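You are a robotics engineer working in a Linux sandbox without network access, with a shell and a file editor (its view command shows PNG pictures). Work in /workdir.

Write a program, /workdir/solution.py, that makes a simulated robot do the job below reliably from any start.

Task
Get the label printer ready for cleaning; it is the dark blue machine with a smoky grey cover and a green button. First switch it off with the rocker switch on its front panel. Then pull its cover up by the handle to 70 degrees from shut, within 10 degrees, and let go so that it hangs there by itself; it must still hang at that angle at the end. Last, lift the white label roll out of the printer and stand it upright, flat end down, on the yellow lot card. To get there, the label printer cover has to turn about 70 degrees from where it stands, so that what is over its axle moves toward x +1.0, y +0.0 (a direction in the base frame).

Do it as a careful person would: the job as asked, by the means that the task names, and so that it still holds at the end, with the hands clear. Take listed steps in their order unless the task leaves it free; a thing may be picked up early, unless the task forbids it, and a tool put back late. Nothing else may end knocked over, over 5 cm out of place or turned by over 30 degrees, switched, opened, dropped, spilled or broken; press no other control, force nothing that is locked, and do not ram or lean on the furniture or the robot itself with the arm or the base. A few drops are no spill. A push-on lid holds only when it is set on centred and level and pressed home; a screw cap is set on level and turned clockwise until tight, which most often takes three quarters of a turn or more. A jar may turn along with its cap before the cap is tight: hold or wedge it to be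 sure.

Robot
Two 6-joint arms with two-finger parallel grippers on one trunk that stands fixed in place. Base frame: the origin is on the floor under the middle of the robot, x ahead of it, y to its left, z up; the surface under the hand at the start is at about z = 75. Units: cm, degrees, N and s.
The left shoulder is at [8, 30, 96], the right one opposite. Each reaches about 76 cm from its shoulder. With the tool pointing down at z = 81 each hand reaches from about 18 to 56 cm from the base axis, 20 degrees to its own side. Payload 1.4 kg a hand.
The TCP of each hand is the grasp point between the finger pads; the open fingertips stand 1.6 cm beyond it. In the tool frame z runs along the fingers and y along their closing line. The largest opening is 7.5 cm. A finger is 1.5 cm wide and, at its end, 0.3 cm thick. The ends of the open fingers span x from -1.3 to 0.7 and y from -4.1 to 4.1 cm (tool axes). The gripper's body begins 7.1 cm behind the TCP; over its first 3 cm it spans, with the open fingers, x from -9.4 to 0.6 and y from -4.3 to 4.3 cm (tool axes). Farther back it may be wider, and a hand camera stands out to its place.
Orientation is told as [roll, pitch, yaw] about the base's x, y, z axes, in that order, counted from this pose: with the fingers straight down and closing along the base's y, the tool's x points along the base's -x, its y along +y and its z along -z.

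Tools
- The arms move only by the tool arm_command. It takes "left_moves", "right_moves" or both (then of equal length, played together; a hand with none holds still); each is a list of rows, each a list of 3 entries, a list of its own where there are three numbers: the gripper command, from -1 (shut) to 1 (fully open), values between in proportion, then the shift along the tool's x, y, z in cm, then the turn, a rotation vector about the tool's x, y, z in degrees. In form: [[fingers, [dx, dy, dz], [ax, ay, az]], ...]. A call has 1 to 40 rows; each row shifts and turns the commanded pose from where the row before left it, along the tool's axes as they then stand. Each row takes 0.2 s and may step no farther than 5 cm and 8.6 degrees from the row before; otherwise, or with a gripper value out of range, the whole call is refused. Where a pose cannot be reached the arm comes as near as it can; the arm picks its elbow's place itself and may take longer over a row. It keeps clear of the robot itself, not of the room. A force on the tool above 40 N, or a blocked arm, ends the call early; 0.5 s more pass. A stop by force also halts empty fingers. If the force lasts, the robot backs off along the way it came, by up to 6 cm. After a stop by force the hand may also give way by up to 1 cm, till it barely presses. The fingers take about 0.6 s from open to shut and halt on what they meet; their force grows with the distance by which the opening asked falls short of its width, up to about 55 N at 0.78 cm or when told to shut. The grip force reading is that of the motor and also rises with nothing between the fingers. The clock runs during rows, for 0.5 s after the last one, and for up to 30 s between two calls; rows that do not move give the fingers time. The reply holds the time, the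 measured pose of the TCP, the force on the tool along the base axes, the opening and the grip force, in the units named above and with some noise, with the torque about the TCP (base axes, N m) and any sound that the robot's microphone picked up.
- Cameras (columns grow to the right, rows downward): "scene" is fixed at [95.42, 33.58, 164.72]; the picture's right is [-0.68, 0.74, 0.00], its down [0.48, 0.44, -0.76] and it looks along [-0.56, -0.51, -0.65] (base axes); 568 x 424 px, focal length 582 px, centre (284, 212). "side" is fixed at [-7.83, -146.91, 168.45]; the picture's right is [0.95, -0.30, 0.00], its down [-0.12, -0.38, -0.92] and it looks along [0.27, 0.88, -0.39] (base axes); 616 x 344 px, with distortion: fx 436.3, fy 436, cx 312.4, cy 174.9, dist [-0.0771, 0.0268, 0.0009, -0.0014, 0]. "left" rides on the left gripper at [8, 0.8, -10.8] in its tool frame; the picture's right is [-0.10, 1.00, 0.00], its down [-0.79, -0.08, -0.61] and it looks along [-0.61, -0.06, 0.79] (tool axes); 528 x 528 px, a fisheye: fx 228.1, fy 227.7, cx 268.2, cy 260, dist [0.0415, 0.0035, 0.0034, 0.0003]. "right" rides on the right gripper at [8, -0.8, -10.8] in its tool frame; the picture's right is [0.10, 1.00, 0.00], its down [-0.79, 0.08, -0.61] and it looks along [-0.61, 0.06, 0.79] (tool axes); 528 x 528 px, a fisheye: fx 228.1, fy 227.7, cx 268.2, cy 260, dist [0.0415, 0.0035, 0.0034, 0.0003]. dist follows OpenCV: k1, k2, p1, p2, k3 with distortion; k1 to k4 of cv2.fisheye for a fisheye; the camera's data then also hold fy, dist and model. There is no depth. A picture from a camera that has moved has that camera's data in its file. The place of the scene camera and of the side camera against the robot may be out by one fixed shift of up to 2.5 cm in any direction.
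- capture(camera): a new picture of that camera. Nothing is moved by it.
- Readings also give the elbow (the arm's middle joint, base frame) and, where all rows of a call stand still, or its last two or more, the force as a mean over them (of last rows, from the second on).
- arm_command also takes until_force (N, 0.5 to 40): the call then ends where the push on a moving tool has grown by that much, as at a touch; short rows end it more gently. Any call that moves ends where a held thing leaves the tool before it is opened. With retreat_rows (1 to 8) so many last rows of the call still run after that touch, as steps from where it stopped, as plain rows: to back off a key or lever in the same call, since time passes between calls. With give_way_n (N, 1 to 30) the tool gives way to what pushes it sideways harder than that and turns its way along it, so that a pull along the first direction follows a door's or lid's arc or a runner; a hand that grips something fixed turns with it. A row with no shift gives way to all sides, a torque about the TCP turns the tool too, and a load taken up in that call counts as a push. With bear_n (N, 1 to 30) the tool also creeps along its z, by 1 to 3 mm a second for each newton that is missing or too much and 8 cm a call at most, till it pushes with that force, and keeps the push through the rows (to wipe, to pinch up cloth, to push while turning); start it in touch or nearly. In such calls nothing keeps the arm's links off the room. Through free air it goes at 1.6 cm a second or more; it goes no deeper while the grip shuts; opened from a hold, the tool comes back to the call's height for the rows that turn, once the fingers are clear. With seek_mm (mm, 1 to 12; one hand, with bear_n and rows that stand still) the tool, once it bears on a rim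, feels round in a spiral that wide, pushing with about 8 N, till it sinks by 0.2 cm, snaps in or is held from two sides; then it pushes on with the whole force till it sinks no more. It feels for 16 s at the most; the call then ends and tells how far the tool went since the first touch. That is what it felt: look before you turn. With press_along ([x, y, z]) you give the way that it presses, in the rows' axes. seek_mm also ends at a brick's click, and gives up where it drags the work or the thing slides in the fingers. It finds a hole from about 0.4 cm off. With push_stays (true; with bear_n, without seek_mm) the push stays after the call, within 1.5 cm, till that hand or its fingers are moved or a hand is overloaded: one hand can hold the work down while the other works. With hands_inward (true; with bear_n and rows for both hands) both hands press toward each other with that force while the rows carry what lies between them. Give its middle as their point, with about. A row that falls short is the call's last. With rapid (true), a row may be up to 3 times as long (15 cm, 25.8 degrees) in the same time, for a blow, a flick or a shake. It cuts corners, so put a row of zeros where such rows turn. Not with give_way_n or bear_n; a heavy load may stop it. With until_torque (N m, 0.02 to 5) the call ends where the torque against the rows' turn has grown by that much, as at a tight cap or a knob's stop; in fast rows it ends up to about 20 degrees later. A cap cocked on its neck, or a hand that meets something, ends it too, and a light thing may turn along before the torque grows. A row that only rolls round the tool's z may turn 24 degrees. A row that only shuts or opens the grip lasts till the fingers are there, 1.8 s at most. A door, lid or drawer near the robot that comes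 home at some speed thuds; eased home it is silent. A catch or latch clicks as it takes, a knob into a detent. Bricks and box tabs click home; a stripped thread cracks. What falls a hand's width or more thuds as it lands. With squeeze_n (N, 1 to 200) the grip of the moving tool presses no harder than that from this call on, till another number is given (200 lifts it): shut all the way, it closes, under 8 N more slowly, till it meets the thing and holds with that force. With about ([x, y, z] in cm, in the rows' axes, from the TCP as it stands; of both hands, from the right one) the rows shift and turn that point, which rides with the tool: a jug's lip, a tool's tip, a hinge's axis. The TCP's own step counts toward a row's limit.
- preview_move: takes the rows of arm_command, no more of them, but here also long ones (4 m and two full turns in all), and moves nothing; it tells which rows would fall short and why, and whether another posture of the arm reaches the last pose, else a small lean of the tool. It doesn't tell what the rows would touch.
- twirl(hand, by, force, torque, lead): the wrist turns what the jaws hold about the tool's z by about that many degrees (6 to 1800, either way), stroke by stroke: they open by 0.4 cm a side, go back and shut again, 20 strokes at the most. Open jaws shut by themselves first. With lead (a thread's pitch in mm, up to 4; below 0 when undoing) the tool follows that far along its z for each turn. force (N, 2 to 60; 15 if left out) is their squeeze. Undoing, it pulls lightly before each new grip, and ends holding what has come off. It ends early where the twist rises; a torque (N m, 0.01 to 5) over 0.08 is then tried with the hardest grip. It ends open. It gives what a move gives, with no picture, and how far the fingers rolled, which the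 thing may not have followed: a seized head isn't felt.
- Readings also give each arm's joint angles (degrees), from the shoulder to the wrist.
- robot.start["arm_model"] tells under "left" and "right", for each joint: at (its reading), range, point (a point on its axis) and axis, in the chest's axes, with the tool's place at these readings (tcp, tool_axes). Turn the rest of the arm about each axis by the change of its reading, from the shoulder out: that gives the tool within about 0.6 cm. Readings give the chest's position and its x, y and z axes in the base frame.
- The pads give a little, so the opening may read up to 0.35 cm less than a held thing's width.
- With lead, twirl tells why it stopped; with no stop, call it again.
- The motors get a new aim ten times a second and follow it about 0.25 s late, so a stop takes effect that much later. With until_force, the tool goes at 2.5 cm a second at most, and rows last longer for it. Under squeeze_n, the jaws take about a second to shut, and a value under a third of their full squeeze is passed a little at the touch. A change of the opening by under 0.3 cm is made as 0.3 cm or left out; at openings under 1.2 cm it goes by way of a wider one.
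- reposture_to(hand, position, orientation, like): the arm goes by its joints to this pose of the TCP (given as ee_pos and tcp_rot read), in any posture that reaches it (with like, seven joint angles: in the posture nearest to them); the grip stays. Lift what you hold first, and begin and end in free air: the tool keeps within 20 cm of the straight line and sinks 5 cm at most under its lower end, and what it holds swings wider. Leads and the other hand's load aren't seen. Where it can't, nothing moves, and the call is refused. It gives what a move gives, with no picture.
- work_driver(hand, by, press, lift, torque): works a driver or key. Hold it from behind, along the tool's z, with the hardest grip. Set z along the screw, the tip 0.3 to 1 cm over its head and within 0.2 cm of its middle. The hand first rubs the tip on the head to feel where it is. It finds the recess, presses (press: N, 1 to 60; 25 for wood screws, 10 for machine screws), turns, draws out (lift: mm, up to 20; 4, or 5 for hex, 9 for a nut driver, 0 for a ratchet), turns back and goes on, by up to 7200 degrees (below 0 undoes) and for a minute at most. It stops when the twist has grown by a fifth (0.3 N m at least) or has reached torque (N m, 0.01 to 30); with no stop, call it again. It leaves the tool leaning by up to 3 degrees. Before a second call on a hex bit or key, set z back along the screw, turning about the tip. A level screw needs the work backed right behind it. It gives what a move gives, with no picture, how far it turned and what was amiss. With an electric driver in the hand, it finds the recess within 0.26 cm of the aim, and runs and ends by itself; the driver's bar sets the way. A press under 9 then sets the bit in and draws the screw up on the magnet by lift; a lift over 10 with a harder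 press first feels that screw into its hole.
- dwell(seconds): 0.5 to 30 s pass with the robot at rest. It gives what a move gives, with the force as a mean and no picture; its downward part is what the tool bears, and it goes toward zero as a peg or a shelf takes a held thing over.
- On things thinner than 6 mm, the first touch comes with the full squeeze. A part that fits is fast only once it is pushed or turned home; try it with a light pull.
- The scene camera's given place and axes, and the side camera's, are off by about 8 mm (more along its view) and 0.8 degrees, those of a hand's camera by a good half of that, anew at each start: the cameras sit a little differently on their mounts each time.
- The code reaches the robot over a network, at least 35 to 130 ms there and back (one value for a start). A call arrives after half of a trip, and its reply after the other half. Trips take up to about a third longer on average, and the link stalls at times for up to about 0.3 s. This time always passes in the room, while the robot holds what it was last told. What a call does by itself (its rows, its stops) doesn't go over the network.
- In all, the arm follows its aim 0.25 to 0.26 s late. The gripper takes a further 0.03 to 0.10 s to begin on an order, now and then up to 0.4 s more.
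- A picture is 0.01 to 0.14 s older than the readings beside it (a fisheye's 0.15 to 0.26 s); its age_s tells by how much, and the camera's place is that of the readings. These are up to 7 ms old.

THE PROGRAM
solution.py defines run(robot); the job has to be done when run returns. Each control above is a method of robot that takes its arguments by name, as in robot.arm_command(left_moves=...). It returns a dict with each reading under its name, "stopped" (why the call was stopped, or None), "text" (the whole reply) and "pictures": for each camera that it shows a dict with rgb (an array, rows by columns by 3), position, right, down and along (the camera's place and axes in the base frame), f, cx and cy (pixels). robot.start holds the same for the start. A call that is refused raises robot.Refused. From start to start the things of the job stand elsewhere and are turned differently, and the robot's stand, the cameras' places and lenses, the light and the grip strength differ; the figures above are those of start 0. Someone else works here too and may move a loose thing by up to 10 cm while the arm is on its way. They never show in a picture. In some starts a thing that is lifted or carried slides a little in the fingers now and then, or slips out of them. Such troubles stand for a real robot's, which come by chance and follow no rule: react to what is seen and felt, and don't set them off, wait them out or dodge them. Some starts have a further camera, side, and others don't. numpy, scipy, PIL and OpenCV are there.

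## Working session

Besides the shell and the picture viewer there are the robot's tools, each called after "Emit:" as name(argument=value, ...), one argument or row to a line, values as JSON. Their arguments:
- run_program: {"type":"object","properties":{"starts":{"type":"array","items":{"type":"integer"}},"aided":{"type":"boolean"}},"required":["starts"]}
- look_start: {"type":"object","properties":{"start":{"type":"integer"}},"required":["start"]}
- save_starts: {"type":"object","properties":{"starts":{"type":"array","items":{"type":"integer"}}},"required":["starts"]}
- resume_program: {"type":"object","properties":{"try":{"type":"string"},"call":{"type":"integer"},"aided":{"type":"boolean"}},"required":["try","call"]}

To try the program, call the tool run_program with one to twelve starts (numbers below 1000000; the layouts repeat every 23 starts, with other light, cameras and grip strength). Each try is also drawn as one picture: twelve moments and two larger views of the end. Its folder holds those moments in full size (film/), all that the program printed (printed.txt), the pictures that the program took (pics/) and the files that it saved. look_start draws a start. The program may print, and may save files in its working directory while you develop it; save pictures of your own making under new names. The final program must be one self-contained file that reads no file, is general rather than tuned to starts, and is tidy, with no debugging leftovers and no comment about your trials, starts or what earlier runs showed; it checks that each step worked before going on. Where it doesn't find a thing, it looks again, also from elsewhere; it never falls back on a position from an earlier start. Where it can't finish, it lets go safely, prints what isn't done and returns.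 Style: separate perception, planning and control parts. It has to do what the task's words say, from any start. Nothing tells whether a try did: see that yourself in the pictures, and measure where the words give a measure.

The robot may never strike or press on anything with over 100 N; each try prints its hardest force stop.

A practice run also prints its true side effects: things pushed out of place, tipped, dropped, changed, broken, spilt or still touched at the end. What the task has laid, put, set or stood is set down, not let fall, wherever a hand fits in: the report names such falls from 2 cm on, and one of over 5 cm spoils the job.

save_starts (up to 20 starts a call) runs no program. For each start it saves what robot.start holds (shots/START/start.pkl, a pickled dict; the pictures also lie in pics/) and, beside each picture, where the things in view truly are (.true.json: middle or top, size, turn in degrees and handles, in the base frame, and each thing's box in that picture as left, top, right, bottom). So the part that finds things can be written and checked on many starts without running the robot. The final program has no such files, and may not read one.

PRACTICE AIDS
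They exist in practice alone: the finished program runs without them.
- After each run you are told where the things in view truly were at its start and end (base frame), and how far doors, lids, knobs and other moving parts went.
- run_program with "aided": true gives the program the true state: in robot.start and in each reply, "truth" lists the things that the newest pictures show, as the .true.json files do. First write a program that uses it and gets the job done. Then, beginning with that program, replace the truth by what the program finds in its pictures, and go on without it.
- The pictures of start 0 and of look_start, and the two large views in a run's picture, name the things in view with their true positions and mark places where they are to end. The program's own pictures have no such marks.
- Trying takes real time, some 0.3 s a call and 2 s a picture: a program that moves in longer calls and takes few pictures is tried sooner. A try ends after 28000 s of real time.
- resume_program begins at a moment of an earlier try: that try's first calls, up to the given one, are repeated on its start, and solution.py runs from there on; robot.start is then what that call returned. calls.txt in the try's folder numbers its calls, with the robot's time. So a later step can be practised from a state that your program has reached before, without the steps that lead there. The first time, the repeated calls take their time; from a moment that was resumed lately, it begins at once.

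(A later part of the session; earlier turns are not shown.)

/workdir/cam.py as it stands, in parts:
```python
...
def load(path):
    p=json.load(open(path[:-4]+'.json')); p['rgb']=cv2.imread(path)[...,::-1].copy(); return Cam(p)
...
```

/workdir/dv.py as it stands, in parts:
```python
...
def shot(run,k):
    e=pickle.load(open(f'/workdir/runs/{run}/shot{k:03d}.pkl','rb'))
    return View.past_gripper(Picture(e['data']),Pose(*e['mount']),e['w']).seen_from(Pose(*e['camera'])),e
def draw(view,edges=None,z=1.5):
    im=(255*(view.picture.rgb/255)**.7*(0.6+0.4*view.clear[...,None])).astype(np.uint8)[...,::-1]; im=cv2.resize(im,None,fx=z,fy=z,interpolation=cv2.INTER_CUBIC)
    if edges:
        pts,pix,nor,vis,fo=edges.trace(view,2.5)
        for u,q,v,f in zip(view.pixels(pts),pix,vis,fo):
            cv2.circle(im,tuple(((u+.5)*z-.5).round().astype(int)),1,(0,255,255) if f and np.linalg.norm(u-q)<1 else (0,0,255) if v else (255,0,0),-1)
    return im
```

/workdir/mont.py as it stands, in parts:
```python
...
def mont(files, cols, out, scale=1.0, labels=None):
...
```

```bash
cd /workdir; cat fin/3_plan.py; cat dbg.py drop.py dv.py lg.sh key.sh
```

```text
# ==================================================================================================
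# Planning
# ==================================================================================================

# Places to look from. The first two lists are in the base frame, the others in the printer's.
FINGER_VIEWS = [Pose((27, -42, 90), attitude(105)), Pose((30, -36, 92), attitude(112)),
                Pose((30, -24, 94), attitude(115, 20))]
SEARCH_VIEWS = [Pose((40, -12, 106), attitude(65)), Pose((36, -18, 104), attitude(60)),
                Pose((38, -35, 106), attitude(65, -10)), Pose((38, 5, 106), attitude(65, 25))]
FRONT_VIEW = Pose((-6, 0, 26), attitude(38))
BAY_VIEWS = [Pose((4, 0, 22), attitude(53)), Pose((-2, 0, 24), attitude(56)), Pose((6, 3, 22), attitude(52, 10, 50))]
TABLE_VIEWS = [Pose((-12, 0, 18), attitude(88, 10)), Pose((-13, 10, 16), attitude(84, 35)),
               Pose((-11, -12, 18), attitude(88, 10))]

# Where the roll's middle and the card's may be: ranges in x and y.
BAY_AREA = (BAY_FRONT + ROLL_RADIUS, BAY_BACK - ROLL_RADIUS), (ROLL_RADIUS - BAY_SIDE, BAY_SIDE - ROLL_RADIUS)
TABLE_AREA = (-32, -5), (-18, 24)

PINCH_OPENING, PINCH_OFFSET, PINCH_CHORD = 4.2, 2.5, 3.2
PINCH_DRIFT = np.array([0.6, -0.1, 0.0])  # the slanting pad shifts the roll this way as it grips
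SPARE_REACH = 0.8
EASY_X = 15.3  # here the roll is best within reach and still free of the bay's front wall

# Lower and upper corners of the boxes that the hand has to stay out of.
PRINTER_BOXES = np.array([((6.8, -11, TABLE), (BAY_FRONT, 11, RIM_HEIGHT + 0.2)),
                          ((BAY_FRONT, BAY_SIDE, TABLE), (29.5, 11, RIM_HEIGHT)),
                          ((BAY_FRONT, -11, TABLE), (29.5, -BAY_SIDE, RIM_HEIGHT)),
                          ((BAY_BACK, -11, TABLE), (29.5, 11, RIM_HEIGHT)),
                          ((3.2, -3, 6.0), (7, 3, 7.4)),
                          ((-3, -11, TABLE), (29.5, 11, BAY_FLOOR))])
COVER_BOX = np.array([((-20.5, -11.3, 0), (0, 11.3, 4))])


def switch_pose(up, out):
    """The shut fingers' tip in line with the switch, `up` the panel from its pivot and `out` from the panel."""
    axes = attitude(50)
    return Pose(on_panel(np.mean(SWITCH[0]), up, out) - axes @ (FINGERTIP * (1, 0, 1)), axes)


def handle_pose(angle):
    """The hand round the handle's bar with the cover at `angle`."""
    axes = attitude(20 - 17 * angle / COVER_GOAL, 0, 90)
    return Pose(cover_frame(angle).outward(HANDLE), axes).backed(0.1)


def handle_angle(hand):
    """The cover's angle while the hand holds its bar."""
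    return bearing((hand.p - HINGE)[[0, 2]] * (-1, 1)) - bearing(HANDLE[[0, 2]] * (-1, 1))


def opening_way(angle):
    return cover_frame(angle).R @ unit(np.cross(Y, HANDLE))


def pinch_pose(roll, dip, heading):
    """One finger in the roll's core and one outside its right wall, which keeps the hand clear of the robot later.

    The slanting finger goes in until it takes up a chord of PINCH_CHORD across the core."""
    axes, end = attitude(dip, heading), FINGER_WIDTH * np.sin(np.radians(dip))
    depth = (PINCH_CHORD - end) * np.tan(np.radians(dip))
    corner = roll + turn(Z * heading) @ (PINCH_CHORD / 2 - end, -PINCH_OFFSET, -depth)
    return Pose(corner - axes @ FINGER[0], axes)


def hook_pose(roll, dip, heading, twist):
    """The shut fingers' tip dipped into the roll's core."""
    axes = attitude(dip, heading, twist)
    return Pose(roll + turn(Z * heading) @ (0.8, 0, -0.8) - axes @ (0.3, 0, 1.6), axes)


def steepest_dip(calibration, pose_at, highest, lowest=15.0):
    """The steepest dip up to `highest` at which the arm reaches pose_at(dip)."""
    if calibration.reaches(pose_at(highest), SPARE_REACH):
        return highest
    while highest - lowest > 1:
        dip = (lowest + highest) / 2
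        lowest, highest = (dip, highest) if calibration.reaches(pose_at(dip), SPARE_REACH) else (lowest, dip)
    return lowest


def within_reach(calibration, pose):
    """The pose, with the fingers raised as far toward level as it takes for the arm to reach it."""
    def leaned(lean):
        return pose.nudged(np.append(NONE, lean * unit(np.cross(Z, pose.R[:, 2]))))

    return leaned(steepest_dip(calibration, leaned, 0, -20))


def clearance(hand, opening, mount, cover):
    """The least distance of fingers, gripper, wrist and camera from the printer and its cover."""
    fingers = on_both_fingers(np.linspace(FINGER[0::2], FINGER[1::2], 8), opening).reshape(-1, 3)
    body = box_corners(np.linspace(-9.4, 0.6, 8), (-4.3, 0, 4.3), (-7.1, -8.6, -10.1))
    wrist = box_corners((-7.9, -0.9), (0,), (-12, -16, -20))
    camera = mount.outward(box_corners((-1.6, 0, 1.6), (-1.25, 1.25), (-1.6, 0.7)))
    points = hand.outward(np.vstack([fingers, body, wrist, camera]))

    def distance(places, boxes):
        beyond = np.maximum(boxes[:, 0] - places[:, None], places[:, None] - boxes[:, 1])
        return np.min(np.linalg.norm(np.maximum(beyond, 0), axis=-1) + np.minimum(beyond.max(-1), 0))

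    return min(distance(points, PRINTER_BOXES), distance(cover_frame(cover).inward(points), COVER_BOX))


def plan_pinch(calibration, mount, cover, roll):
    """(dip, heading) of the best pinch for a roll in the bay, or None if there is too little room."""
    least_room, least_dip = (0.7, 37) if roll[0] < EASY_X and abs(roll[1]) < 2 else (1.3, 41)
    best_merit, best = 0.0, None
    for heading in calibration.heading_to(roll) + np.arange(0, -25, -8):
        dip = steepest_dip(calibration, lambda d: pinch_pose(roll, d, heading), 54)
        room = clearance(pinch_pose(roll, dip, heading), PINCH_OPENING, mount, cover)
        merit = min(room, 2.2) + 0.08 * dip
        if room > least_room and dip > least_dip and merit > best_merit:
            best_merit, best = merit, (dip, heading)
    return best


def plan_drag(calibration, mount, cover, roll):
    """Poses of the hand that hook into the roll's core and draw it to where it can be pinched."""
    heading = calibration.heading_to(roll)
    goal = np.array([EASY_X - 0.5, -0.15 * roll[1], roll[2]])

    def way(twist):
        places = np.linspace(roll, goal, 6)
        dips = [steepest_dip(calibration, lambda d: hook_pose(place, d, heading, twist), 55) for place in places]
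        return [hook_pose(place, dip, heading, twist) for place, dip in zip(places, dips)]

    return max(way(90), way(-90), key=lambda poses: min(clearance(pose, 0, mount, cover) for pose in poses))


def plan_lift(calibration, roll, held):
    """Poses of the hand that raise the roll out of the bay; `held` is its pose in the hand."""
    top = np.array([max(EASY_X, roll[0] - 2.5), 0.75 * roll[1], RIM_HEIGHT + ROLL_HEIGHT + 5])
    high = within_reach(calibration, Pose(top) @ held.inverse())
    return [(Pose(roll) @ held.inverse()).toward(high, 0.4), high]


def standing_pose(place, held, heading):
    """The hand's pose, aimed along `heading`, for the roll that it holds to stand upright on `place`."""
    hand = held.inverse()
    return Pose(place + ROLL_HEIGHT * Z, turn(Z * (heading - bearing(hand.R[:, 2])))) @ hand


def is_on_card(roll, card):
    return np.all(np.abs(card.inward(roll)[:2]) < (1.3, 2.7))


import pickle, time
np.set_printoptions(precision=2,suppress=True,linewidth=250)
LOG=open('log.txt','w'); SHOTS=[]
def log(*a): print(*a,file=LOG,flush=True)
def _fmt(x):
    if isinstance(x,Pose): return 'P%s/%s'%(x.p,turn_vector(x.R).round())
    if isinstance(x,(tuple,list)): return '('+' '.join(_fmt(i) for i in x)+')'
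    if isinstance(x,(View,Picture,Calibration)) or callable(x): return '.'
    return '%.2f'%x if isinstance(x,float) else str(x)
_send0=Arm._send
def _send1(s,*a,**k):
    ok=_send0(s,*a,**k); L=s.reply; P=s.pose
    log('t',L['clock'],'at',P.p,'dip %.0f h %.0f'%(np.degrees(-np.arcsin(np.clip(P.R[2,2],-1,1))),bearing(P.R[:,2])),'lag',(s.reading.p-s.told.p).round(1),'F',np.round(L['right_wrist_force']).astype(int),'w',L['right_gripper_width'],L['stopped'] or '',[l for l in L['text'].split('\n') if not l.startswith(('left_','right_','chest','clock','right joints','stops so far'))] or '')
    return ok
Arm._send=_send1
def _look(s):
    r=s.robot.capture(camera='right'); pic=Picture(r['pictures']['right']); c=s.pose@s.mount; truth=r.get('truth') or []
    e=dict(data=r['pictures']['right'],camera=(c.p,c.R),mount=(s.mount.p,s.mount.R),w=s.opening,truth=truth,values=s.calibration.values,sightings=[((v[0].p,v[0].R),v[1],(v[2].p,v[2].R)) for v in s.calibration.sightings],reply={k:v for k,v in s.reply.items() if k!='pictures'})
    pickle.dump(e,open('shot%03d.pkl'%len(SHOTS),'wb')); SHOTS.append(0)
    for t in truth:
        if t['name']=='label printer cover': s.P0=np.array(t['pivot'])-HINGE
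    P=getattr(s,'P0',NONE)
    log('  shot',len(SHOTS)-1,*['%s %s'%(t['name'][-6:],t['now']) if 'now' in t else '%s %s %s'%(t['name'][-4:],np.array(t['centre'])-P+(2.75*Z if 'roll' in t['name'] else 0),t.get('tilt')) for t in truth if t['name'] in('label printer cover','label printer power switch','started label roll','lot card')])
    return View.past_gripper(pic,s.mount,s.opening).seen_from(c)
Arm.look=_look
def _wrap(f,name,show=True):
    def g(*a,**k):
        if not show: log('==',name,*[_fmt(x) for x in a[1:]])
        r=f(*a,**k)
        if show: log('    ',name,'->',_fmt(r))
        return r
    return g
for _n in ('find_printer','display_is_lit','measure_cover','find_roll','find_card','plan_pinch','measure_mount'): globals()[_n]=_wrap(globals()[_n],_n)
for _n in ('switch_off','push_switch','raise_cover','take_handle','swing_cover','leave_handle','move_roll','search_roll','drag','pinch','hover','set_down','release_roll','fetch_from_table','let_go'): setattr(Job,_n,_wrap(getattr(Job,_n),_n,False))
_loc=locate_camera
def locate_camera(v,shut):
    c=_loc(v,shut); log('     locate',c and '%s %s'%(c.p-v.camera.p,turn_vector(c.R@v.camera.R.T).round(1))); return c

# practice only: lose the roll once on the way
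_run=run
class _Dropper:
    def __init__(s,robot):
        s.r=robot; s.start=robot.start; s.Refused=robot.Refused; s.job=None; s.gone=0.0; s.done=False
        rng=np.random.default_rng(int(abs(sum(robot.start['right_joint angles'])*1000+sum(robot.start['left_ee_pos'])*7777)))
        s.at=rng.uniform(*DROP_RANGE); log('DROP planned at %.1f'%s.at)
    def __getattr__(s,n): return getattr(s.r,n)
    def arm_command(s,right_moves,**k):
        if s.done or JOB[0].held is None: return s.r.arm_command(right_moves=right_moves,**k)
        for i,row in enumerate(right_moves):
            s.gone+=np.linalg.norm(row[1])
            if s.gone>s.at:
                s.done=True
                rows=right_moves[:i]+[[-0.05,r[1],r[2]] for r in right_moves[i:i+3]]
                s.r.arm_command(right_moves=rows,**k)
                r=dict(s.r.arm_command(right_moves=[[-1,[0,0,0],[0,0,0]]]*3)); r['stopped']='DROPPED the held thing left the tool'
                print('drop at %.1f'%s.at); return r
        return s.r.arm_command(right_moves=right_moves,**k)
JOB=[None]; DROP_RANGE=(9,46)
_init=Job.__init__
def _init1(s,robot): _init(s,robot); JOB[0]=s
Job.__init__=_init1
def run(robot): _run(_Dropper(robot))
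import pickle, glob, json, sys, time
for _f in sorted(glob.glob('/workdir/fin/*.py')): exec(compile(open(_f).read(),_f,'exec'))
from mont import mont
np.set_printoptions(precision=2,suppress=True,linewidth=200)
def P0(st):
    for f in glob.glob(f'/workdir/shots/{st%23}/pics/*.true.json'):
        for t in json.load(open(f))['things']:
            if t['name']=='label printer cover': return np.array(t['pivot'])-[29.4,0,10.3]
s0=pickle.load(open('/workdir/shots/0/start.pkl','rb'))
class _R: start=s0
MOUNT=Arm(_R).mount
def shot(run,k):
    e=pickle.load(open(f'/workdir/runs/{run}/shot{k:03d}.pkl','rb'))
    return View.past_gripper(Picture(e['data']),Pose(*e['mount']),e['w']).seen_from(Pose(*e['camera'])),e
def draw(view,edges=None,z=1.5):
    im=(255*(view.picture.rgb/255)**.7*(0.6+0.4*view.clear[...,None])).astype(np.uint8)[...,::-1]; im=cv2.resize(im,None,fx=z,fy=z,interpolation=cv2.INTER_CUBIC)
    if edges:
        pts,pix,nor,vis,fo=edges.trace(view,2.5)
        for u,q,v,f in zip(view.pixels(pts),pix,vis,fo):
            cv2.circle(im,tuple(((u+.5)*z-.5).round().astype(int)),1,(0,255,255) if f and np.linalg.norm(u-q)<1 else (0,0,255) if v else (255,0,0),-1)
    return im
# usage: lg.sh rundir [from-pattern]  -> condensed log
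d=/workdir/runs/$1; cat $d/printed.txt | tail -8; sed -n "/${2:-.}/,/${3:-zzzz}/p" $d/log.txt | cut -c1-${W:-170}
# key lines of runs
for r in "$@"; do echo "#### $r: $(tail -2 runs/$r/printed.txt | cut -c1-150)"; awk '/== move_roll/{roll=1} /^== /{print; next} /shot/{ if(roll) print last "\n" $0; next} /find_roll|plan_pinch|find_card|measure_cover|locate None/{print} /^t /{last=$0; if(/click|thud|out of reach|force|left|block/) print} /== move_roll/{roll=1}' runs/$r/log.txt | sed 's/switch [-0-9.]* //; s/lag \[[^]]*\]//' | cut -c1-${W:-130}; done
```

```bash
cd /workdir; cat fin/4_ctl.py
```

```text
# ==================================================================================================
# Control
# ==================================================================================================

class Trouble(Exception):
    """A step cannot be finished."""


class Arm:
    """The right arm and its camera. Poses are true ones, in the printer's frame once that is known."""

    def __init__(self, robot):
        self.robot, self.reply = robot, robot.start
        self.kinematics = Kinematics(robot.start, "right")
        self.calibration = Calibration(self.kinematics)
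        self.mount = self.reading.inverse() @ Picture(robot.start["pictures"]["right"]).reported
        self.told, self.told_opening = self.reading, FULL_OPENING
        self.lead = NONE  # how far the command has to lie beyond a goal, for the joints' friction

    @property
    def reading(self):
        axes = Rotation.from_euler("xyz", self.reply["right_tcp_rot"], degrees=True).as_matrix() @ TOOL_DOWN
        return Pose(self.reply["right_ee_pos"], axes)

    @property
    def joints(self):
        return np.array(self.reply["right_joint angles"], float)[self.kinematics.used]

    @property
    def pose(self):
        return self.calibration.true_pose(self.reading, self.joints)

    @property
    def opening(self):
        return self.reply["right_gripper_width"]

    @property
    def clicked(self):
        return "click" in self.reply["text"]

    def _commands(self, way, force=NONE):
        commands, joints = [], self.joints
        for pose in way:
            command, joints = self.calibration.command_for(pose, joints, force)
            commands.append(command)
        return commands

    def _rows(self, commands, pace, turn_pace):
        rows, pose, fingers = [], self.told, 2 * self.told_opening / FULL_OPENING - 1
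        for command in commands:
            shift, swing = command.p - pose.p, turn_vector(pose.R.T @ command.R)
            count = int(max(np.linalg.norm(shift) / pace, np.linalg.norm(swing) / turn_pace)) + 1
            for _ in range(count):
                rows.append([fingers, (pose.R.T @ shift / count).tolist(), (swing / count).tolist()])
                pose = Pose(pose.p + shift / count, pose.R @ turn(swing / count))
        return rows

    def _send(self, commands, pace, rest=1, **options):
        """Go through commanded poses at `pace` cm a row; False if the arm was stopped or fell short."""
        rows = self._rows(commands + commands[-1:] * rest, pace, min(7.0, 4 * pace))
        for first in range(0, len(rows), 40):
            self.reply = self.robot.arm_command(right_moves=rows[first:first + 40], **options)
            if self.reply["stopped"] or "out of reach" in self.reply["text"]:
                self.told, self.lead = self.reading, NONE
                return False
        self.told = commands[-1]
        return True

    def can_go(self, *way):
        """Whether these poses are in reach and clear of the robot's own body."""
        rows = self._rows(self._commands(way), 400, 180)
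        return "fall short" not in self.robot.preview_move(right_moves=rows)["text"]

    def move(self, *way, opening=None, pace=3.0):
        """Go through the poses in free air; False if the arm was stopped or fell short."""
        if opening is not None:
            self.told_opening = opening
        arrived = self._send(self._commands(way), pace)
        self.lead = self._capped(way[-1].p - self.pose.p) if arrived else NONE
        return arrived

    def push(self, pose, force):
        """Aim for a pose nearby and push beyond it with `force`; False if the arm was stopped."""
        self.lead = NONE
        return self._send(self._commands([pose], force), 1.2)

    def step(self, pose):
        """One short, slow move with the lead as it stands."""
        return self._send(self._commands([pose.shifted(self.lead)]), 0.6)

    def creep(self, pose, stride=1.0, tries=3):
        """Go straight to a pose in short steps, learning the lead on the way; returns the distance left."""
        start = self.pose
        count = int(np.linalg.norm(pose.p - start.p) / stride) + 1
        for k in range(1, count + tries + 1):
            goal = start.toward(pose, min(1.0, k / count))
            if not self.step(goal):
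                break
            miss = goal.p - self.pose.p
            if k >= count and np.linalg.norm(miss) < 0.2:
                break
            self.lead = self._capped(self.lead + 0.6 * miss)
        return np.linalg.norm(pose.p - self.pose.p)

    @staticmethod
    def _capped(lead):
        return lead / max(1.0, np.linalg.norm(lead) / 1.8)

    def sink(self, depth):
        """Go down by at most `depth`, until something bears the hand, and take the pressure off again."""
        start, heights = self.pose, []
        for drop in np.arange(0.4, depth, 0.4):
            moved = self.step(start.shifted(-drop * Z))
            heights.append(self.pose.p[2])
            if not moved or len(heights) > 3 and heights[-4] - heights[-1] < 0.45:
                break
        self.step(start.shifted((self.pose.p[2] - start.p[2] - 0.2) * Z))

    def grip(self, opening, squeeze=200):
        self.told_opening = opening
        self._send([self.told], 1.0, rest=4, squeeze_n=squeeze)

    def look(self):
        picture = Picture(self.robot.capture(camera="right")["pictures"]["right"])
        return View.past_gripper(picture, self.mount, self.opening).seen_from(self.pose @ self.mount)

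    def learn(self, camera):
        self.calibration.learn(self.reading, self.joints, camera @ self.mount.inverse())


class Job:
    """The steps of the job, each checked by the camera, and what is known about the things so far."""

    def __init__(self, robot):
        self.arm = Arm(robot)
        self.cover = 0.0  # the cover's angle
        self.card = None  # the card's pose where it was last seen
        self.held = None  # the roll's pose in the hand while it is held

    def go(self, *way, **options):
        if not self.arm.move(*way, **options) and np.linalg.norm(self.arm.pose.p - way[-1].p) > 3:
            raise Trouble("the arm did not get where it had to go")

    def reach(self, *way, **options):
        """Go through poses that may lie at the limit of the arm's reach."""
        self.go(*(within_reach(self.arm.calibration, pose) for pose in way), **options)

    def look(self):
        """A new view and whether the printer showed in it; if so, the hand's pose is corrected by it."""
        view = self.arm.look()
        if self.held is not None:
            view = view.without((self.arm.pose @ self.held).outward(roll_hull(0.3)))
        camera = locate_camera(view, shut=self.cover < 3)
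        if camera is None:
            return view, False
        self.arm.learn(camera)
        return view.seen_from(camera), True

    def look_at_printer(self, pose, **options):
        """Go to a pose and get a view that shows the printer, from there or from farther back."""
        for distance in (0, 3, 6):
            self.go(pose.backed(distance), **options)
            view, located = self.look()
            if located:
                return view
        raise Trouble("the printer was lost from sight")

    # ---- Getting its bearings

    def find_bearings(self):
        arm = self.arm
        above = Pose(arm.pose.p + (-4, 0, 9), attitude(90))
        self.go(above, opening=3.5)
        for pose in FINGER_VIEWS:
            self.go(pose)
            mount = measure_mount(arm.look().picture, arm.mount, arm.opening)
            if mount is not None:
                arm.mount = mount
                break
        self.go(above)
        for pose in SEARCH_VIEWS:
            self.go(pose)
            view = arm.look()
            printer = find_printer(view)
            if printer is not None:
                arm.calibration.place_printer(printer)
                arm.learn(printer.inverse() @ view.camera)
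                return
        raise Trouble("the printer was not found")

    # ---- The switch

    def switch_off(self):
        pushes = 0
        while display_is_lit(self.look_at_printer(switch_pose(3, 5), opening=0)):
            if pushes == 4:
                raise Trouble("the display stays lit")
            self.push_switch(out=1.3 - 0.15 * pushes)
            pushes += 1

    def push_switch(self, out):
        """Set the fingertip behind the lever and push it down the panel, harder and harder, until it clicks."""
        arm = self.arm
        self.go(switch_pose(2.8, out + 0.4), pace=1.0)
        self.look()
        arm.creep(switch_pose(2.0, out), tries=2)
        arm.creep(switch_pose(1.0, out), tries=0)
        for force in range(2, 33, 2):
            up, rise = (arm.pose.p - switch_pose(0, out).p) @ np.column_stack([SLOPE, FACING])
            way = unit(-SLOPE - np.clip(0.1 + 0.8 * (rise - 0.3), 0.08, 0.35) * FACING)
            if up < -1.3 or not arm.push(switch_pose(min(0.8, up - 0.2), out), force * way):
                break
            if arm.clicked and force > 2:
                break
        arm.move(switch_pose(0.5, 1.3), pace=1.5)
        self.go(switch_pose(1.5, 3))

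    # ---- The cover

    def raise_cover(self):
        """Bring the cover to its angle, unless it is seen to hang there."""
        for _ in range(4):
            if self.cover > 0 and abs(self.check_cover() - COVER_GOAL) < 5:
                return
            self.go(Pose((-4, 0, 20 + self.cover / 7), attitude(30)), opening=3)
            if self.take_handle():
                self.swing_cover()
            self.leave_handle()
        raise Trouble("the cover does not stay at its angle")

    def check_cover(self):
        """Measure the cover's angle; where its handle shows from nowhere, it is taken to be shut."""
        for pose in (FRONT_VIEW, Pose((1, 0, 29), attitude(20, 0, 90)), FRONT_VIEW.shifted((-2, -8, -3))):
            self.go(pose, opening=FULL_OPENING)
            angle = measure_cover(self.look()[0])
            if angle is not None:
                break
        self.cover = angle or 0.0
        return self.cover

    def take_handle(self):
        grasp = handle_pose(self.cover)
        for distance in (7, 3.5):
            self.go(grasp.backed(distance))
            self.look()
        self.arm.creep(grasp, stride=1.2, tries=1)
        self.arm.grip(0, squeeze=25)
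        return self.holds_handle()

    def holds_handle(self):
        return 0.4 < self.arm.opening < 1.6

    def swing_cover(self):
        """Follow the handle's arc, adding force for as long as the cover lags behind."""
        arm, force = self.arm, 0.0
        sense = np.sign(COVER_GOAL - self.cover)
        for _ in range(60):
            aim = self.cover + np.clip(COVER_GOAL + sense - self.cover, -3, 3)
            moved = arm.push(handle_pose(aim), force * opening_way(aim))
            self.cover = max(0.0, handle_angle(arm.pose))
            force += 0.5 * (aim - self.cover)
            if not (moved and self.holds_handle()) or abs(force) > 36 or sense * (COVER_GOAL - self.cover) < 0.7:
                break
        arm.push(arm.pose, NONE)

    def leave_handle(self):
        """Draw the open fingers off the bar, a little upward because the arm sags as it comes back."""
        arm = self.arm
        arm.grip(3)
        arm.creep(arm.pose.backed(3).shifted(0.8 * Z), stride=0.8, tries=0)
        self.go(arm.pose.backed(5).shifted(Z), pace=1.5)
        self.go(Pose((0, 0, arm.pose.p[2]), attitude(15, 0, 90)))

    # ---- The roll

    def move_roll(self):
        self.search_table(self.sees_card, "the lot card was not found")
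        roll = None
        for _ in range(12):
            if roll is None:
                roll = self.search_roll()
            if roll[0] > BAY_FRONT:
                self.fetch_from_bay(roll)
            else:
                self.fetch_from_table(roll)
            roll = self.set_down() if self.held is not None else None
            if roll is not None and is_on_card(roll, self.card):
                return
        raise Trouble("the roll does not get onto the card")

    def sees_card(self, view):
        card = find_card(view, *TABLE_AREA)
        self.card = card or self.card
        return card

    def sees_roll_on_table(self, view):
        """The roll's place if it stands on the table and the card is seen too."""
        roll = find_roll(view, *TABLE_AREA, TABLE)
        return roll if roll is not None and self.sees_card(view.without(roll + roll_hull(0.1))) else None

    def search_table(self, sees, complaint):
        for pose in TABLE_VIEWS:
            self.reach(pose, opening=FULL_OPENING)
            found = sees(self.look()[0])
            if found is not None:
                return found
        raise Trouble(complaint)

    def search_roll(self):
        for pose in BAY_VIEWS:
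            self.reach(pose, opening=FULL_OPENING)
            roll = find_roll(self.look()[0], *BAY_AREA, BAY_FLOOR)
            if roll is not None:
                return roll
        return self.search_table(self.sees_roll_on_table, "the roll is not seen standing in the bay or on the table")

    def look_again(self, roll):
        """The roll's place from close by, or None if it is no longer about where it was."""
        around = np.array([-1.0, 1.0])
        seen = find_roll(self.look()[0], roll[0] + around, roll[1] + around, roll[2] - ROLL_HEIGHT)
        return seen if seen is not None and np.linalg.norm(seen - roll) < 1.8 else None

    def fetch_from_bay(self, roll):
        """Lift the roll out, or else draw it nearer if the hand cannot yet pinch it."""
        arm = self.arm
        pinch = plan_pinch(arm.calibration, arm.mount, self.cover, roll)
        if pinch is None:
            self.drag(roll)
        elif self.pinch(roll, *pinch):
            roll = arm.pose.outward(self.held.p)
            if self.carry(*plan_lift(arm.calibration, roll, self.held), pace=1.0):
                self.carry(standing_pose(np.array([1.0, 0.0, RIM_HEIGHT + 4.5]), self.held, 15), pace=2.0)

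    def fetch_from_table(self, roll):
        held = pinch_pose(NONE, 52, 0).inverse()
        if self.pinch(roll, 52, self.free_heading(roll - ROLL_HEIGHT * Z, held)):
            self.carry(self.arm.pose.shifted(9 * Z), pace=1.0)

    def drag(self, roll):
        arm = self.arm
        way = plan_drag(arm.calibration, arm.mount, self.cover, roll)
        self.reach(Pose((8, 0, 21), way[0].R), way[0].backed(6).shifted(Z), opening=0)
        seen = self.look_again(roll)
        if seen is not None:
            arm.creep(way[0].shifted(seen - roll).backed(2).shifted(0.5 * Z), stride=1.5)
            arm.creep(way[0].shifted(seen - roll), tries=1)
            for pose in way[1:]:
                arm.creep(pose, stride=1.2, tries=0)
        self.reach(arm.pose.shifted(3 * Z), Pose((7, 0, 21), arm.pose.R), pace=1.5)

    def pinch(self, roll, dip, heading):
        """Pinch the roll's wall; where that fails, the hand is drawn back open."""
        arm = self.arm
        ready = pinch_pose(roll, dip, heading).backed(6).shifted(Z)
        self.reach(ready.shifted(4 * Z), ready, opening=PINCH_OPENING)
        roll = self.look_again(roll)
        if roll is not None:
            grasp = pinch_pose(roll, dip, heading)
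            arm.creep(grasp.backed(2.5).shifted(0.3 * Z), stride=1.5)
            for least_opening in (1.9, 1.7):  # the deeper the finger sits in the core, the wider the grip
                if arm.creep(grasp, stride=0.9, tries=1) > 1.0:
                    break
                arm.grip(0, squeeze=35)
                if least_opening < arm.opening < 3.0:
                    self.held = grasp.inverse() @ Pose(roll + turn(Z * heading) @ PINCH_DRIFT)
                    return True
                arm.grip(PINCH_OPENING)
        self.reach(ready, ready.shifted(4 * Z), pace=1.5)
        return False

    def carry(self, *way, **options):
        """Move with the roll; False if it has left the fingers."""
        arrived = self.arm.move(*way, **options)
        if not arrived:
            self.arm.grip(0, squeeze=35)
        if self.arm.opening < 1.0:
            self.held = None
            self.reach(self.arm.pose.shifted(3 * Z - 2 * X), opening=PINCH_OPENING, pace=1.5)
        elif not arrived and np.linalg.norm(self.arm.pose.p - way[-1].p) > 2:
            raise Trouble("the arm was stopped while it carried the roll")
        return self.held is not None

    def free_heading(self, place, held):
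        """The straightest heading at which the hand can work at a place on the table, clear of the robot."""
        for margin, headings in ((1.2, range(40, 77, 4)), (0.0, range(68, 93, 4))):
            for heading in headings:
                low = standing_pose(place - margin * X - Z, held, heading)
                if self.arm.can_go(low.shifted(11 * Z), low):
                    return heading
        raise Trouble("the place on the table is out of reach")

    def hover(self, height):
        """Hold the roll over the card and look at that again; True if it lies right below."""
        place = self.card.p
        pose = standing_pose(place + height * Z, self.held, self.free_heading(place, self.held))
        return self.carry(pose, pace=2.0) and self.sees_card(self.look()[0]) and \
            np.linalg.norm(self.card.p - place) < 2.5

    def set_down(self):
        """Stand the held roll on the card; returns where it is then seen, or None."""
        arm = self.arm
        for height in (9, 9, 14, 9):
            if self.held is None or self.hover(height) and height < 10:
                break
        if self.held is None:
            return None
        standing = standing_pose(self.card.p, self.held, self.free_heading(self.card.p, self.held))
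        if not self.carry(standing.shifted(4 * Z), pace=1.0):
            return None
        arm.creep(standing.shifted(1.8 * Z))
        self.release_roll(4.5)
        return self.search_table(self.sees_roll_on_table, "the roll is not seen standing on the table")

    def release_roll(self, depth):
        """Lower the roll until it stands, open the fingers and raise them out of it."""
        arm = self.arm
        arm.sink(depth)
        arm.grip(PINCH_OPENING)
        self.held, start = None, arm.pose
        arm.step(start.backed(1).shifted(2.5 * Z))
        self.go(start.backed(2).shifted(10 * Z), pace=2.0)

    # ---- The end

    def let_go(self):
        """Put down or release whatever the hand holds, and draw it back."""
        arm = self.arm
        if self.held is not None:
            self.release_roll(arm.pose.p[2] - TABLE)
        else:
            arm.push(arm.pose, NONE)
            arm.grip(max(3.0, arm.opening))
            arm.move(arm.pose.backed(5), pace=1.0)


def run(robot):
    job = Job(robot)
    steps = [("finding the printer", job.find_bearings),
             ("switching the printer off", job.switch_off),
             ("raising the cover", job.raise_cover),
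             ("standing the roll on the lot card", job.move_roll),
             ("making sure that the cover still hangs at its angle", job.raise_cover)]
    for number, (_, step) in enumerate(steps):
        try:
            step()
        except (Trouble, robot.Refused) as trouble:
            print("Stopped:", trouble)
            print("Not done:", "; ".join(name for name, _ in steps[number:]))
            try:
                job.let_go()
            except (Trouble, robot.Refused) as more:
                print("The hand could not be drawn back:", more)
            return
    print("The printer is off, its cover hangs at %.0f degrees and the roll stands on the lot card." % job.cover)
```

```bash
cd /workdir; ls runs | tail -15; ls runs/031_start2 | head -50; bash lg.sh 031_start2 'DROP\|== hover' | tail -70
```

```text
028_start1024
029_start1025
030_start1025
031_start0
031_start1
031_start11
031_start12
031_start2
031_start3
031_start4
031_start5
031_start6
031_start7
031_start8
031_start9
calls.txt
film
film.png
log.txt
pics
printed.txt
shot000.pkl
shot001.pkl
shot002.pkl
shot003.pkl
shot004.pkl
shot005.pkl
shot006.pkl
shot007.pkl
shot008.pkl
shot009.pkl
shot010.pkl
shot011.pkl
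shot012.pkl
shot013.pkl
shot014.pkl
shot015.pkl
shot016.pkl
shot017.pkl
shot018.pkl
solution.py
t 126.4 at [-18.84   0.9    7.04] dip 54 h 40 lag [0. 0. 0.] F [-1 -1 -1] w 0.0 DROPPED the held thing left the tool 
t 128.0 at [-18.84   0.91   7.05] dip 54 h 40 lag [0. 0. 0.] F [ 0 -1 -1] w 0.0  
t 129.4 at [-21.06   0.79   9.6 ] dip 54 h 41 lag [-0.2 -0.1 -0.4] F [ 2  0 -1] w 4.19  
== search_roll
t 132.2 at [ 3.63  0.49 22.22] dip 52 h 1 lag [-0.4  0.5  0.2] F [-6 -1 -3] w 7.47  
  shot 11 switch -0.0  cover 68.6 card [-21.8   0.9  -6.4] 0
     locate [-0.14  0.26 -0.04] [-0.4 -0.5 -0. ]
     find_roll -> None
t 133.9 at [-1.85 -0.03 23.98] dip 55 h 1 lag [ 0.2 -0.  -0. ] F [1 0 0] w 7.47  
  shot 12 switch -0.0  cover 68.6 card [-21.8   0.9  -6.4] 0
     locate [0.04 0.01 0.07] [-0.1 -0.1 -0.4]
     find_roll -> None
t 136.4 at [ 5.47  3.13 22.44] dip 52 h 10 lag [-0.5  0.1  0.4] F [-4  0 -1] w 7.47  
  shot 13 switch -0.0  cover 68.6 card [-21.8   0.9  -6.4] 0
     locate [-0.21 -0.16 -0.03] [ 0.2 -0.2  0.5]
     find_roll -> None
t 139.4 at [-11.9    0.12  17.9 ] dip 88 h 19 lag [ 0.1  0.1 -0.1] F [ 0  0 -1] w 7.47  
  shot 14 switch -0.0  cover 68.6 roll [-20.5   -2.9   -0.85] 0 card [-21.8   0.9  -6.4] 0
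     locate [0.61 0.22 0.27] [-0.5  0.4 -0.6]
     find_roll -> [-20.71  -2.69  -0.74]
     find_card -> P[-22.02   1.02  -6.25]/[ 0.  0. 10.]
== fetch_from_table [-20.71  -2.69  -0.74]
== pinch [-20.71  -2.69  -0.74] 52 40
t 142.7 at [-22.03  -6.94   4.19] dip 52 h 39 lag [-0.1  0.1  0.1] F [0 1 3] w 4.19  
  shot 15 switch -0.0  cover 68.6 roll [-20.5   -2.9   -0.85] 0 card [-21.8   0.9  -6.4] 0
     locate [-0.31 -0.27 -0.17] [-0.  -1.1 -0.2]
     find_roll -> [-20.76  -2.48  -1.01]
t 144.3 at [-21.64  -6.82   3.28] dip 51 h 39 lag [0.  0.  0.1] F [ 0 -3  3] w 4.19  
t 145.7 at [-21.18  -6.22   2.5 ] dip 51 h 39 lag [0.1 0.1 0.3] F [ 0 -2  2] w 4.19  
t 147.1 at [-20.67  -5.79   1.34] dip 51 h 40 lag [0.2 0.2 0.2] F [ 0 -1  2] w 4.19  
t 148.3 at [-20.32  -5.39   0.27] dip 51 h 40 lag [0.2 0.1 0.1] F [ 0 -1  3] w 4.19  
t 149.5 at [-19.88  -5.11  -0.44] dip 51 h 40 lag [0.2 0.1 0.2] F [ 0 -2  2] w 4.19  
t 150.7 at [-19.6   -4.74  -1.14] dip 51 h 40 lag [0.1 0.1 0.3] F [ 0 -2  3] w 4.19  
t 151.8 at [-19.37  -4.35  -2.08] dip 51 h 41 lag [-0.1  0.2  0.1] F [ 0 -2  0] w 4.19  
t 152.8 at [-19.35  -4.36  -2.08] dip 51 h 41 lag [-0.2  0.2 -0. ] F [ 2 -2 -2] w 4.19  
t 159.2 at [-19.33  -4.47  -2.09] dip 52 h 40 lag [-0.2  0.1 -0. ] F [-1  0  0] w 2.39  
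t 161.8 at [-20.06  -4.39   6.26] dip 53 h 41 lag [-0.7  0.1 -0.6] F [ 0  0 -3] w 2.39  
== set_down
== hover 9
t 163.3 at [-21.23  -0.98   6.85] dip 53 h 49 lag [-0.6  0.  -0.5] F [ 0 -1 -4] w 2.39  
  shot 16 switch -0.0  cover 68.6 roll [-22.6    0.1    8.15] 1 card [-21.8   0.9  -6.4] 0
     locate [ 0.09 -0.35 -0.09] [-0.3 -0.1  0. ]
     find_card -> P[-21.9    1.01  -6.57]/[ 0.  0. 10.]
t 166.0 at [-20.83  -0.9    1.97] dip 53 h 49 lag [-0.3  0.1 -0.1] F [ 1 -2  1] w 2.39  
t 167.2 at [-20.81  -1.01   1.26] dip 53 h 49 lag [-0.4  0.1 -0.1] F [-2  0  0] w 2.39  
t 168.4 at [-20.6   -0.98   0.7 ] dip 53 h 49 lag [-0.3  0.1  0.1] F [1 0 2] w 2.39  
t 169.6 at [-20.4   -1.19  -0.23] dip 53 h 48 lag [-0.2 -0.  -0. ] F [0 1 2] w 2.39  
t 170.6 at [-20.46  -1.11  -0.25] dip 53 h 49 lag [-0.2 -0.  -0.1] F [1 0 1] w 2.39  
== release_roll 4.50
t 171.6 at [-20.61  -1.12  -0.77] dip 53 h 49 lag [-0.4  0.  -0.1] F [ 3 -2  0] w 2.39  
t 172.6 at [-20.39  -1.1   -0.94] dip 53 h 49 lag [-0.2  0.   0.1] F [ 0 -1  1] w 2.39  
t 173.6 at [-20.39  -1.09  -1.33] dip 53 h 49 lag [-0.2  0.1  0.1] F [ 1 -1  1] w 2.39  
t 174.7 at [-20.36  -1.1   -1.75] dip 53 h 49 lag [-0.2  0.   0.1] F [0 0 2] w 2.39  
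t 175.6 at [-20.41  -1.07  -2.17] dip 53 h 49 lag [-0.2  0.1  0.1] F [ 1 -1  2] w 2.39  
t 176.7 at [-20.02  -0.96  -2.15] dip 52 h 48 lag [0.2 0.2 0.5] F [-3 -2  8] w 2.39  
t 177.7 at [-19.97  -0.96  -2.17] dip 52 h 48 lag [0.2 0.2 0.8] F [-7 -3 19] w 2.39  
t 178.9 at [-19.96  -0.99  -2.13] dip 52 h 48 lag [0.3 0.2 0.2] F [2 0 1] w 2.39  
t 180.7 at [-19.96  -0.98  -2.12] dip 52 h 48 lag [0.3 0.2 0.2] F [ 1  1 -1] w 4.19  
t 182.7 at [-20.4   -1.31   0.94] dip 52 h 48 lag [-0.3  0.2 -0.2] F [ 1  1 -4] w 4.19  
t 184.6 at [-21.19  -1.99   9.33] dip 53 h 48 lag [-0.4 -0.1 -0.1] F [ 0  0 -2] w 4.19  
t 186.9 at [-12.32   0.11  18.22] dip 88 h 18 lag [-0.3  0.1  0.2] F [-5 -1 -3] w 7.5  
  shot 17 switch -0.0  cover 68.6 roll [-21.6    0.6   -0.85] 0 card [-21.4   1.   -6.4] 0
     locate [0.54 0.43 0.61] [-0.1  1.2 -0.3]
     find_roll -> [-21.76   0.82  -0.64]
     find_card -> P[-21.57   1.08  -6.17]/[ 0.  0. 10.]
== raise_cover
t 189.9 at [-6.03  0.21 26.14] dip 38 h 0 lag [-0.   0.2  0.1] F [4 0 2] w 7.5  
  shot 18 switch -0.0  cover 68.6 card [-21.4   1.   -6.4] 0
     locate [-0.61 -0.07 -0.19] [-0.3 -0.6  0.3]
     measure_cover -> 69.00
```

```bash
cd /workdir; cat mont.py; for r in 031_start6 031_start7 031_start1 031_start11; do echo $r; grep -A200 DROPPED runs/$r/log.txt | grep -E 'shot|find_' | cut -c1-150; done; python3 - <<'E'
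import pickle
e=pickle.load(open('/workdir/runs/031_start6/shot012.pkl','rb'))
for t in e['truth']: print(t)
E
```

```text
import sys, cv2, numpy as np
def mont(files, cols, out, scale=1.0, labels=None):
    ims=[cv2.imread(f) if isinstance(f,str) else f for f in files]
    h=max(i.shape[0] for i in ims); w=max(i.shape[1] for i in ims)
    rows=(len(ims)+cols-1)//cols
    M=np.zeros((rows*h,cols*w,3),np.uint8)
    for k,i in enumerate(ims):
        i=i.copy()
        if labels: cv2.putText(i,str(labels[k]),(5,22),0,0.7,(0,255,255),2)
        M[k//cols*h:k//cols*h+i.shape[0],k%cols*w:k%cols*w+i.shape[1]]=i
    if scale!=1: M=cv2.resize(M,None,fx=scale,fy=scale,interpolation=cv2.INTER_AREA if scale<1 else cv2.INTER_CUBIC)
    cv2.imwrite(out,M)
if __name__=='__main__':
    mont(sys.argv[4:],int(sys.argv[2]),sys.argv[1],float(sys.argv[3]),[f.split('/')[-1][:-4] for f in sys.argv[4:]])
031_start6
  shot 11 switch -0.0  cover 70.6 roll [14.2  -5.    9.75] 90 card [-19.8   3.   -6.4] 0
     find_roll -> None
  shot 12 switch -0.0  cover 70.6 roll [14.2  -5.    9.75] 90 card [-19.8   3.   -6.4] 0
     find_roll -> None
  shot 13 switch -0.0  cover 70.6 roll [14.2  -5.    9.75] 90 card [-19.8   3.   -6.4] 0
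     find_roll -> None
  shot 14 switch -0.0  cover 70.6 roll [14.2  -5.    9.75] 90 card [-19.8   3.   -6.4] 0
     find_roll -> None
  shot 15 switch -0.0  cover 70.6 roll [14.2  -5.    9.75] 90 card [-19.8   3.   -6.4] 0
     find_roll -> None
  shot 16 switch -0.0  cover 70.6 roll [14.2  -5.    9.75] 90 card [-19.8   3.   -6.4] 0
     find_roll -> None
031_start7
  shot 13 switch -0.0  cover 69.2 card [-19.8   3.   -6.4] 0
     find_roll -> None
  shot 14 switch -0.0  cover 69.2 roll [-12.2   -0.2   -0.05] 90 card [-19.8   3.   -6.4] 0
     find_roll -> None
  shot 15 switch -0.0  cover 69.2 roll [-12.2   -0.2   -0.05] 90 card [-19.8   3.   -6.4] 0
     find_roll -> None
  shot 16 switch -0.0  cover 69.2 roll [-12.2   -0.2   -0.05] 90 card [-19.8   3.   -6.4] 0
     find_roll -> None
  shot 17 switch -0.0  cover 69.2 roll [-12.2   -0.2   -0.05] 90 card [-19.8   3.   -6.4] 0
     find_roll -> None
  shot 18 switch -0.0  cover 69.2 roll [-12.2   -0.2   -0.05] 90 card [-19.8   3.   -6.4] 0
     find_roll -> None
031_start1
  shot 13 switch -0.0  cover 69.0 roll [10.   -1.5  15.55] 0 card [-19.8   3.   -6.4] 0
     find_roll -> None
  shot 14 switch -0.0  cover 69.0 roll [10.   -1.5  15.55] 0 card [-19.8   3.   -6.4] 0
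     find_roll -> None
  shot 15 switch -0.0  cover 69.0 roll [10.   -1.5  15.55] 0 card [-19.8   3.   -6.4] 0
     find_roll -> None
  shot 16 switch -0.0  cover 69.0 roll [10.   -1.5  15.55] 0 card [-19.8   3.   -6.4] 0
     find_roll -> None
  shot 17 switch -0.0  cover 69.0 roll [10.   -1.5  15.55] 0 card [-19.8   3.   -6.4] 0
     find_roll -> None
  shot 18 switch -0.0  cover 69.0 roll [10.   -1.5  15.55] 0 card [-19.8   3.   -6.4] 0
     find_roll -> None
031_start11
  shot 11 switch -0.0  cover 69.1 card [-25.5   1.5  -6.4] 0
     find_roll -> None
  shot 12 switch -0.0  cover 69.1 card [-25.5   1.5  -6.4] 0
     find_roll -> None
  shot 13 switch -0.0  cover 69.1 card [-25.5   1.5  -6.4] 0
     find_roll -> None
  shot 14 switch -0.0  cover 69.1 roll [-23.5   -2.4   -0.85] 180 card [-25.5   1.5  -6.4] 0
     find_roll -> [-23.73  -2.2   -0.66]
     find_card -> None
  shot 15 switch -0.0  cover 69.1 roll [-23.5   -2.4   -0.85] 180 card [-25.5   1.5  -6.4] 0
     find_roll -> [-23.75  -2.09  -1.04]
     find_card -> None
  shot 16 switch -0.0  cover 69.1 roll [-23.5   -2.4   -0.85] 180 card [-25.5   1.5  -6.4] 0
     find_roll -> [-23.75  -2.17  -0.87]
     find_card -> None
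{'name': 'label printer power switch', 'centre': [47.3, -1.2, 81.8], 'handles': [[46.7, -1.2, 82.0]], 'moves': 'turns', 'axis': [0.0, 1.0, 0.0], 'pivot': [48.8, -1.2, 81.4], 'now': -0.0, 'shut_open': [0.0, 50.0]}
{'name': 'label printer cover', 'centre': [75.8, -10.0, 101.8], 'handles': [[74.0, -10.0, 113.3]], 'moves': 'turns', 'axis': [0.0, 1.0, 0.0], 'pivot': [78.2, -10.0, 91.7], 'now': 70.6, 'shut_open': [0.0, 100.0]}
{'name': 'started label roll', 'centre': [63.0, -15.0, 88.4], 'size': [7.2, 7.2, 5.5], 'yaw': 102.0, 'tilt': 90, 'foot_top_z': [84.4, 92.4]}
{'name': 'lot card', 'centre': [29.0, -7.0, 75.0], 'size': [12.7, 7.6, 0.1], 'yaw': -85.0, 'tilt': 0, 'foot_top_z': [75.0, 75.1]}
{'name': 'date coder heat switch', 'centre': [47.3, 34.0, 81.8], 'handles': [[46.7, 34.0, 82.0]], 'moves': 'turns', 'axis': [0.0, 1.0, 0.0], 'pivot': [48.8, 34.0, 81.4], 'now': -0.0, 'shut_open': [0.0, 50.0]}
{'name': 'packing list', 'centre': [32.0, 20.0, 75.0], 'corners': [[40.1, 30.0, 75.0], [25.4, 31.0, 75.0], [23.9, 10.0, 75.0], [38.6, 9.0, 75.0]], 'top_z': 75.2, 'own_corners': [[23.9, 10.0, 75.0], [38.6, 9.0, 75.0], [40.1, 30.0, 75.0], [25.4, 31.0, 75.0]], 'lies_open': 1.0}
{'name': 'label printer print button', 'centre': [49.0, -17.8, 82.9], 'handles': [[48.6, -17.8, 83.2]], 'moves': 'slides', 'axis': [0.77, 0.0, -0.64], 'now': -0.0, 'shut_open': [0.0, 0.5]}
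{'name': 'sample pouch', 'centre': [32.0, 52.0, 75.2], 'corners': [[36.5, 45.5, 75.5], [36.5, 58.5, 75.5], [27.5, 58.5, 75.5], [27.5, 45.5, 75.5]], 'top_z': 75.5}
{'name': 'pre-inked stamp', 'centre': [35.0, -21.0, 78.9], 'size': [6.2, 3.2, 7.8], 'yaw': -90.0, 'tilt': 0, 'foot_top_z': [75.0, 82.8], 'handles': [[35.0, -21.0, 81.0]]}
{'name': 'pouch sealer time dial', 'centre': [47.9, 62.0, 82.2], 'handles': [[47.3, 62.0, 82.7]], 'moves': 'turns', 'axis': [0.77, 0.0, -0.64], 'pivot': [48.8, 62.0, 81.4], 'now': 0.0, 'shut_open': [0.0, 120.0]}
{'name': 'date coder arm', 'centre': [70.0, 24.0, 105.8], 'handles': [[54.9, 24.0, 114.8]], 'moves': 'turns', 'axis': [0.0, -1.0, 0.0], 'pivot': [84.3, 24.0, 96.2], 'now': -0.0, 'shut_open': [0.0, 34.0]}
{'name': 'check weigher power switch', 'centre': [49.2, -37.2, 82.8], 'handles': [[48.9, -37.2, 83.4]], 'moves': 'turns', 'axis': [0.0, 1.0, 0.0], 'pivot': [49.8, -37.2, 81.4], 'now': 50.0, 'shut_open': [0.0, 50.0]}
{'name': 'pouch sealer power switch', 'centre': [48.2, 69.5, 82.8], 'handles': [[47.9, 69.5, 83.4]], 'moves': 'turns', 'axis': [0.0, 1.0, 0.0], 'pivot': [48.8, 69.5, 81.4], 'now': 50.0, 'shut_open': [0.0, 50.0]}
{'name': 'sample pouch', 'centre': [32.0, 68.0, 75.2], 'corners': [[36.5, 61.5, 75.5], [36.5, 74.5, 75.5], [27.5, 74.5, 75.5], [27.5, 61.5, 75.5]], 'top_z': 75.5}
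```

```bash
cd /workdir; python3 - <<'E'
from dv import *
ims=[];lab=[]
for r,ks in (('031_start6',(11,12,13,14)),('031_start7',(14,16,17,18)),('031_start1',(13,14,15,16))):
    for k in ks:
        v,e=shot(r,k); ims.append(draw(v,None,1.0)); lab.append(f'{r[4:]} {k}')
mont(ims,4,'v/a.png',0.9,lab)
E
```

```text
(no output)
```

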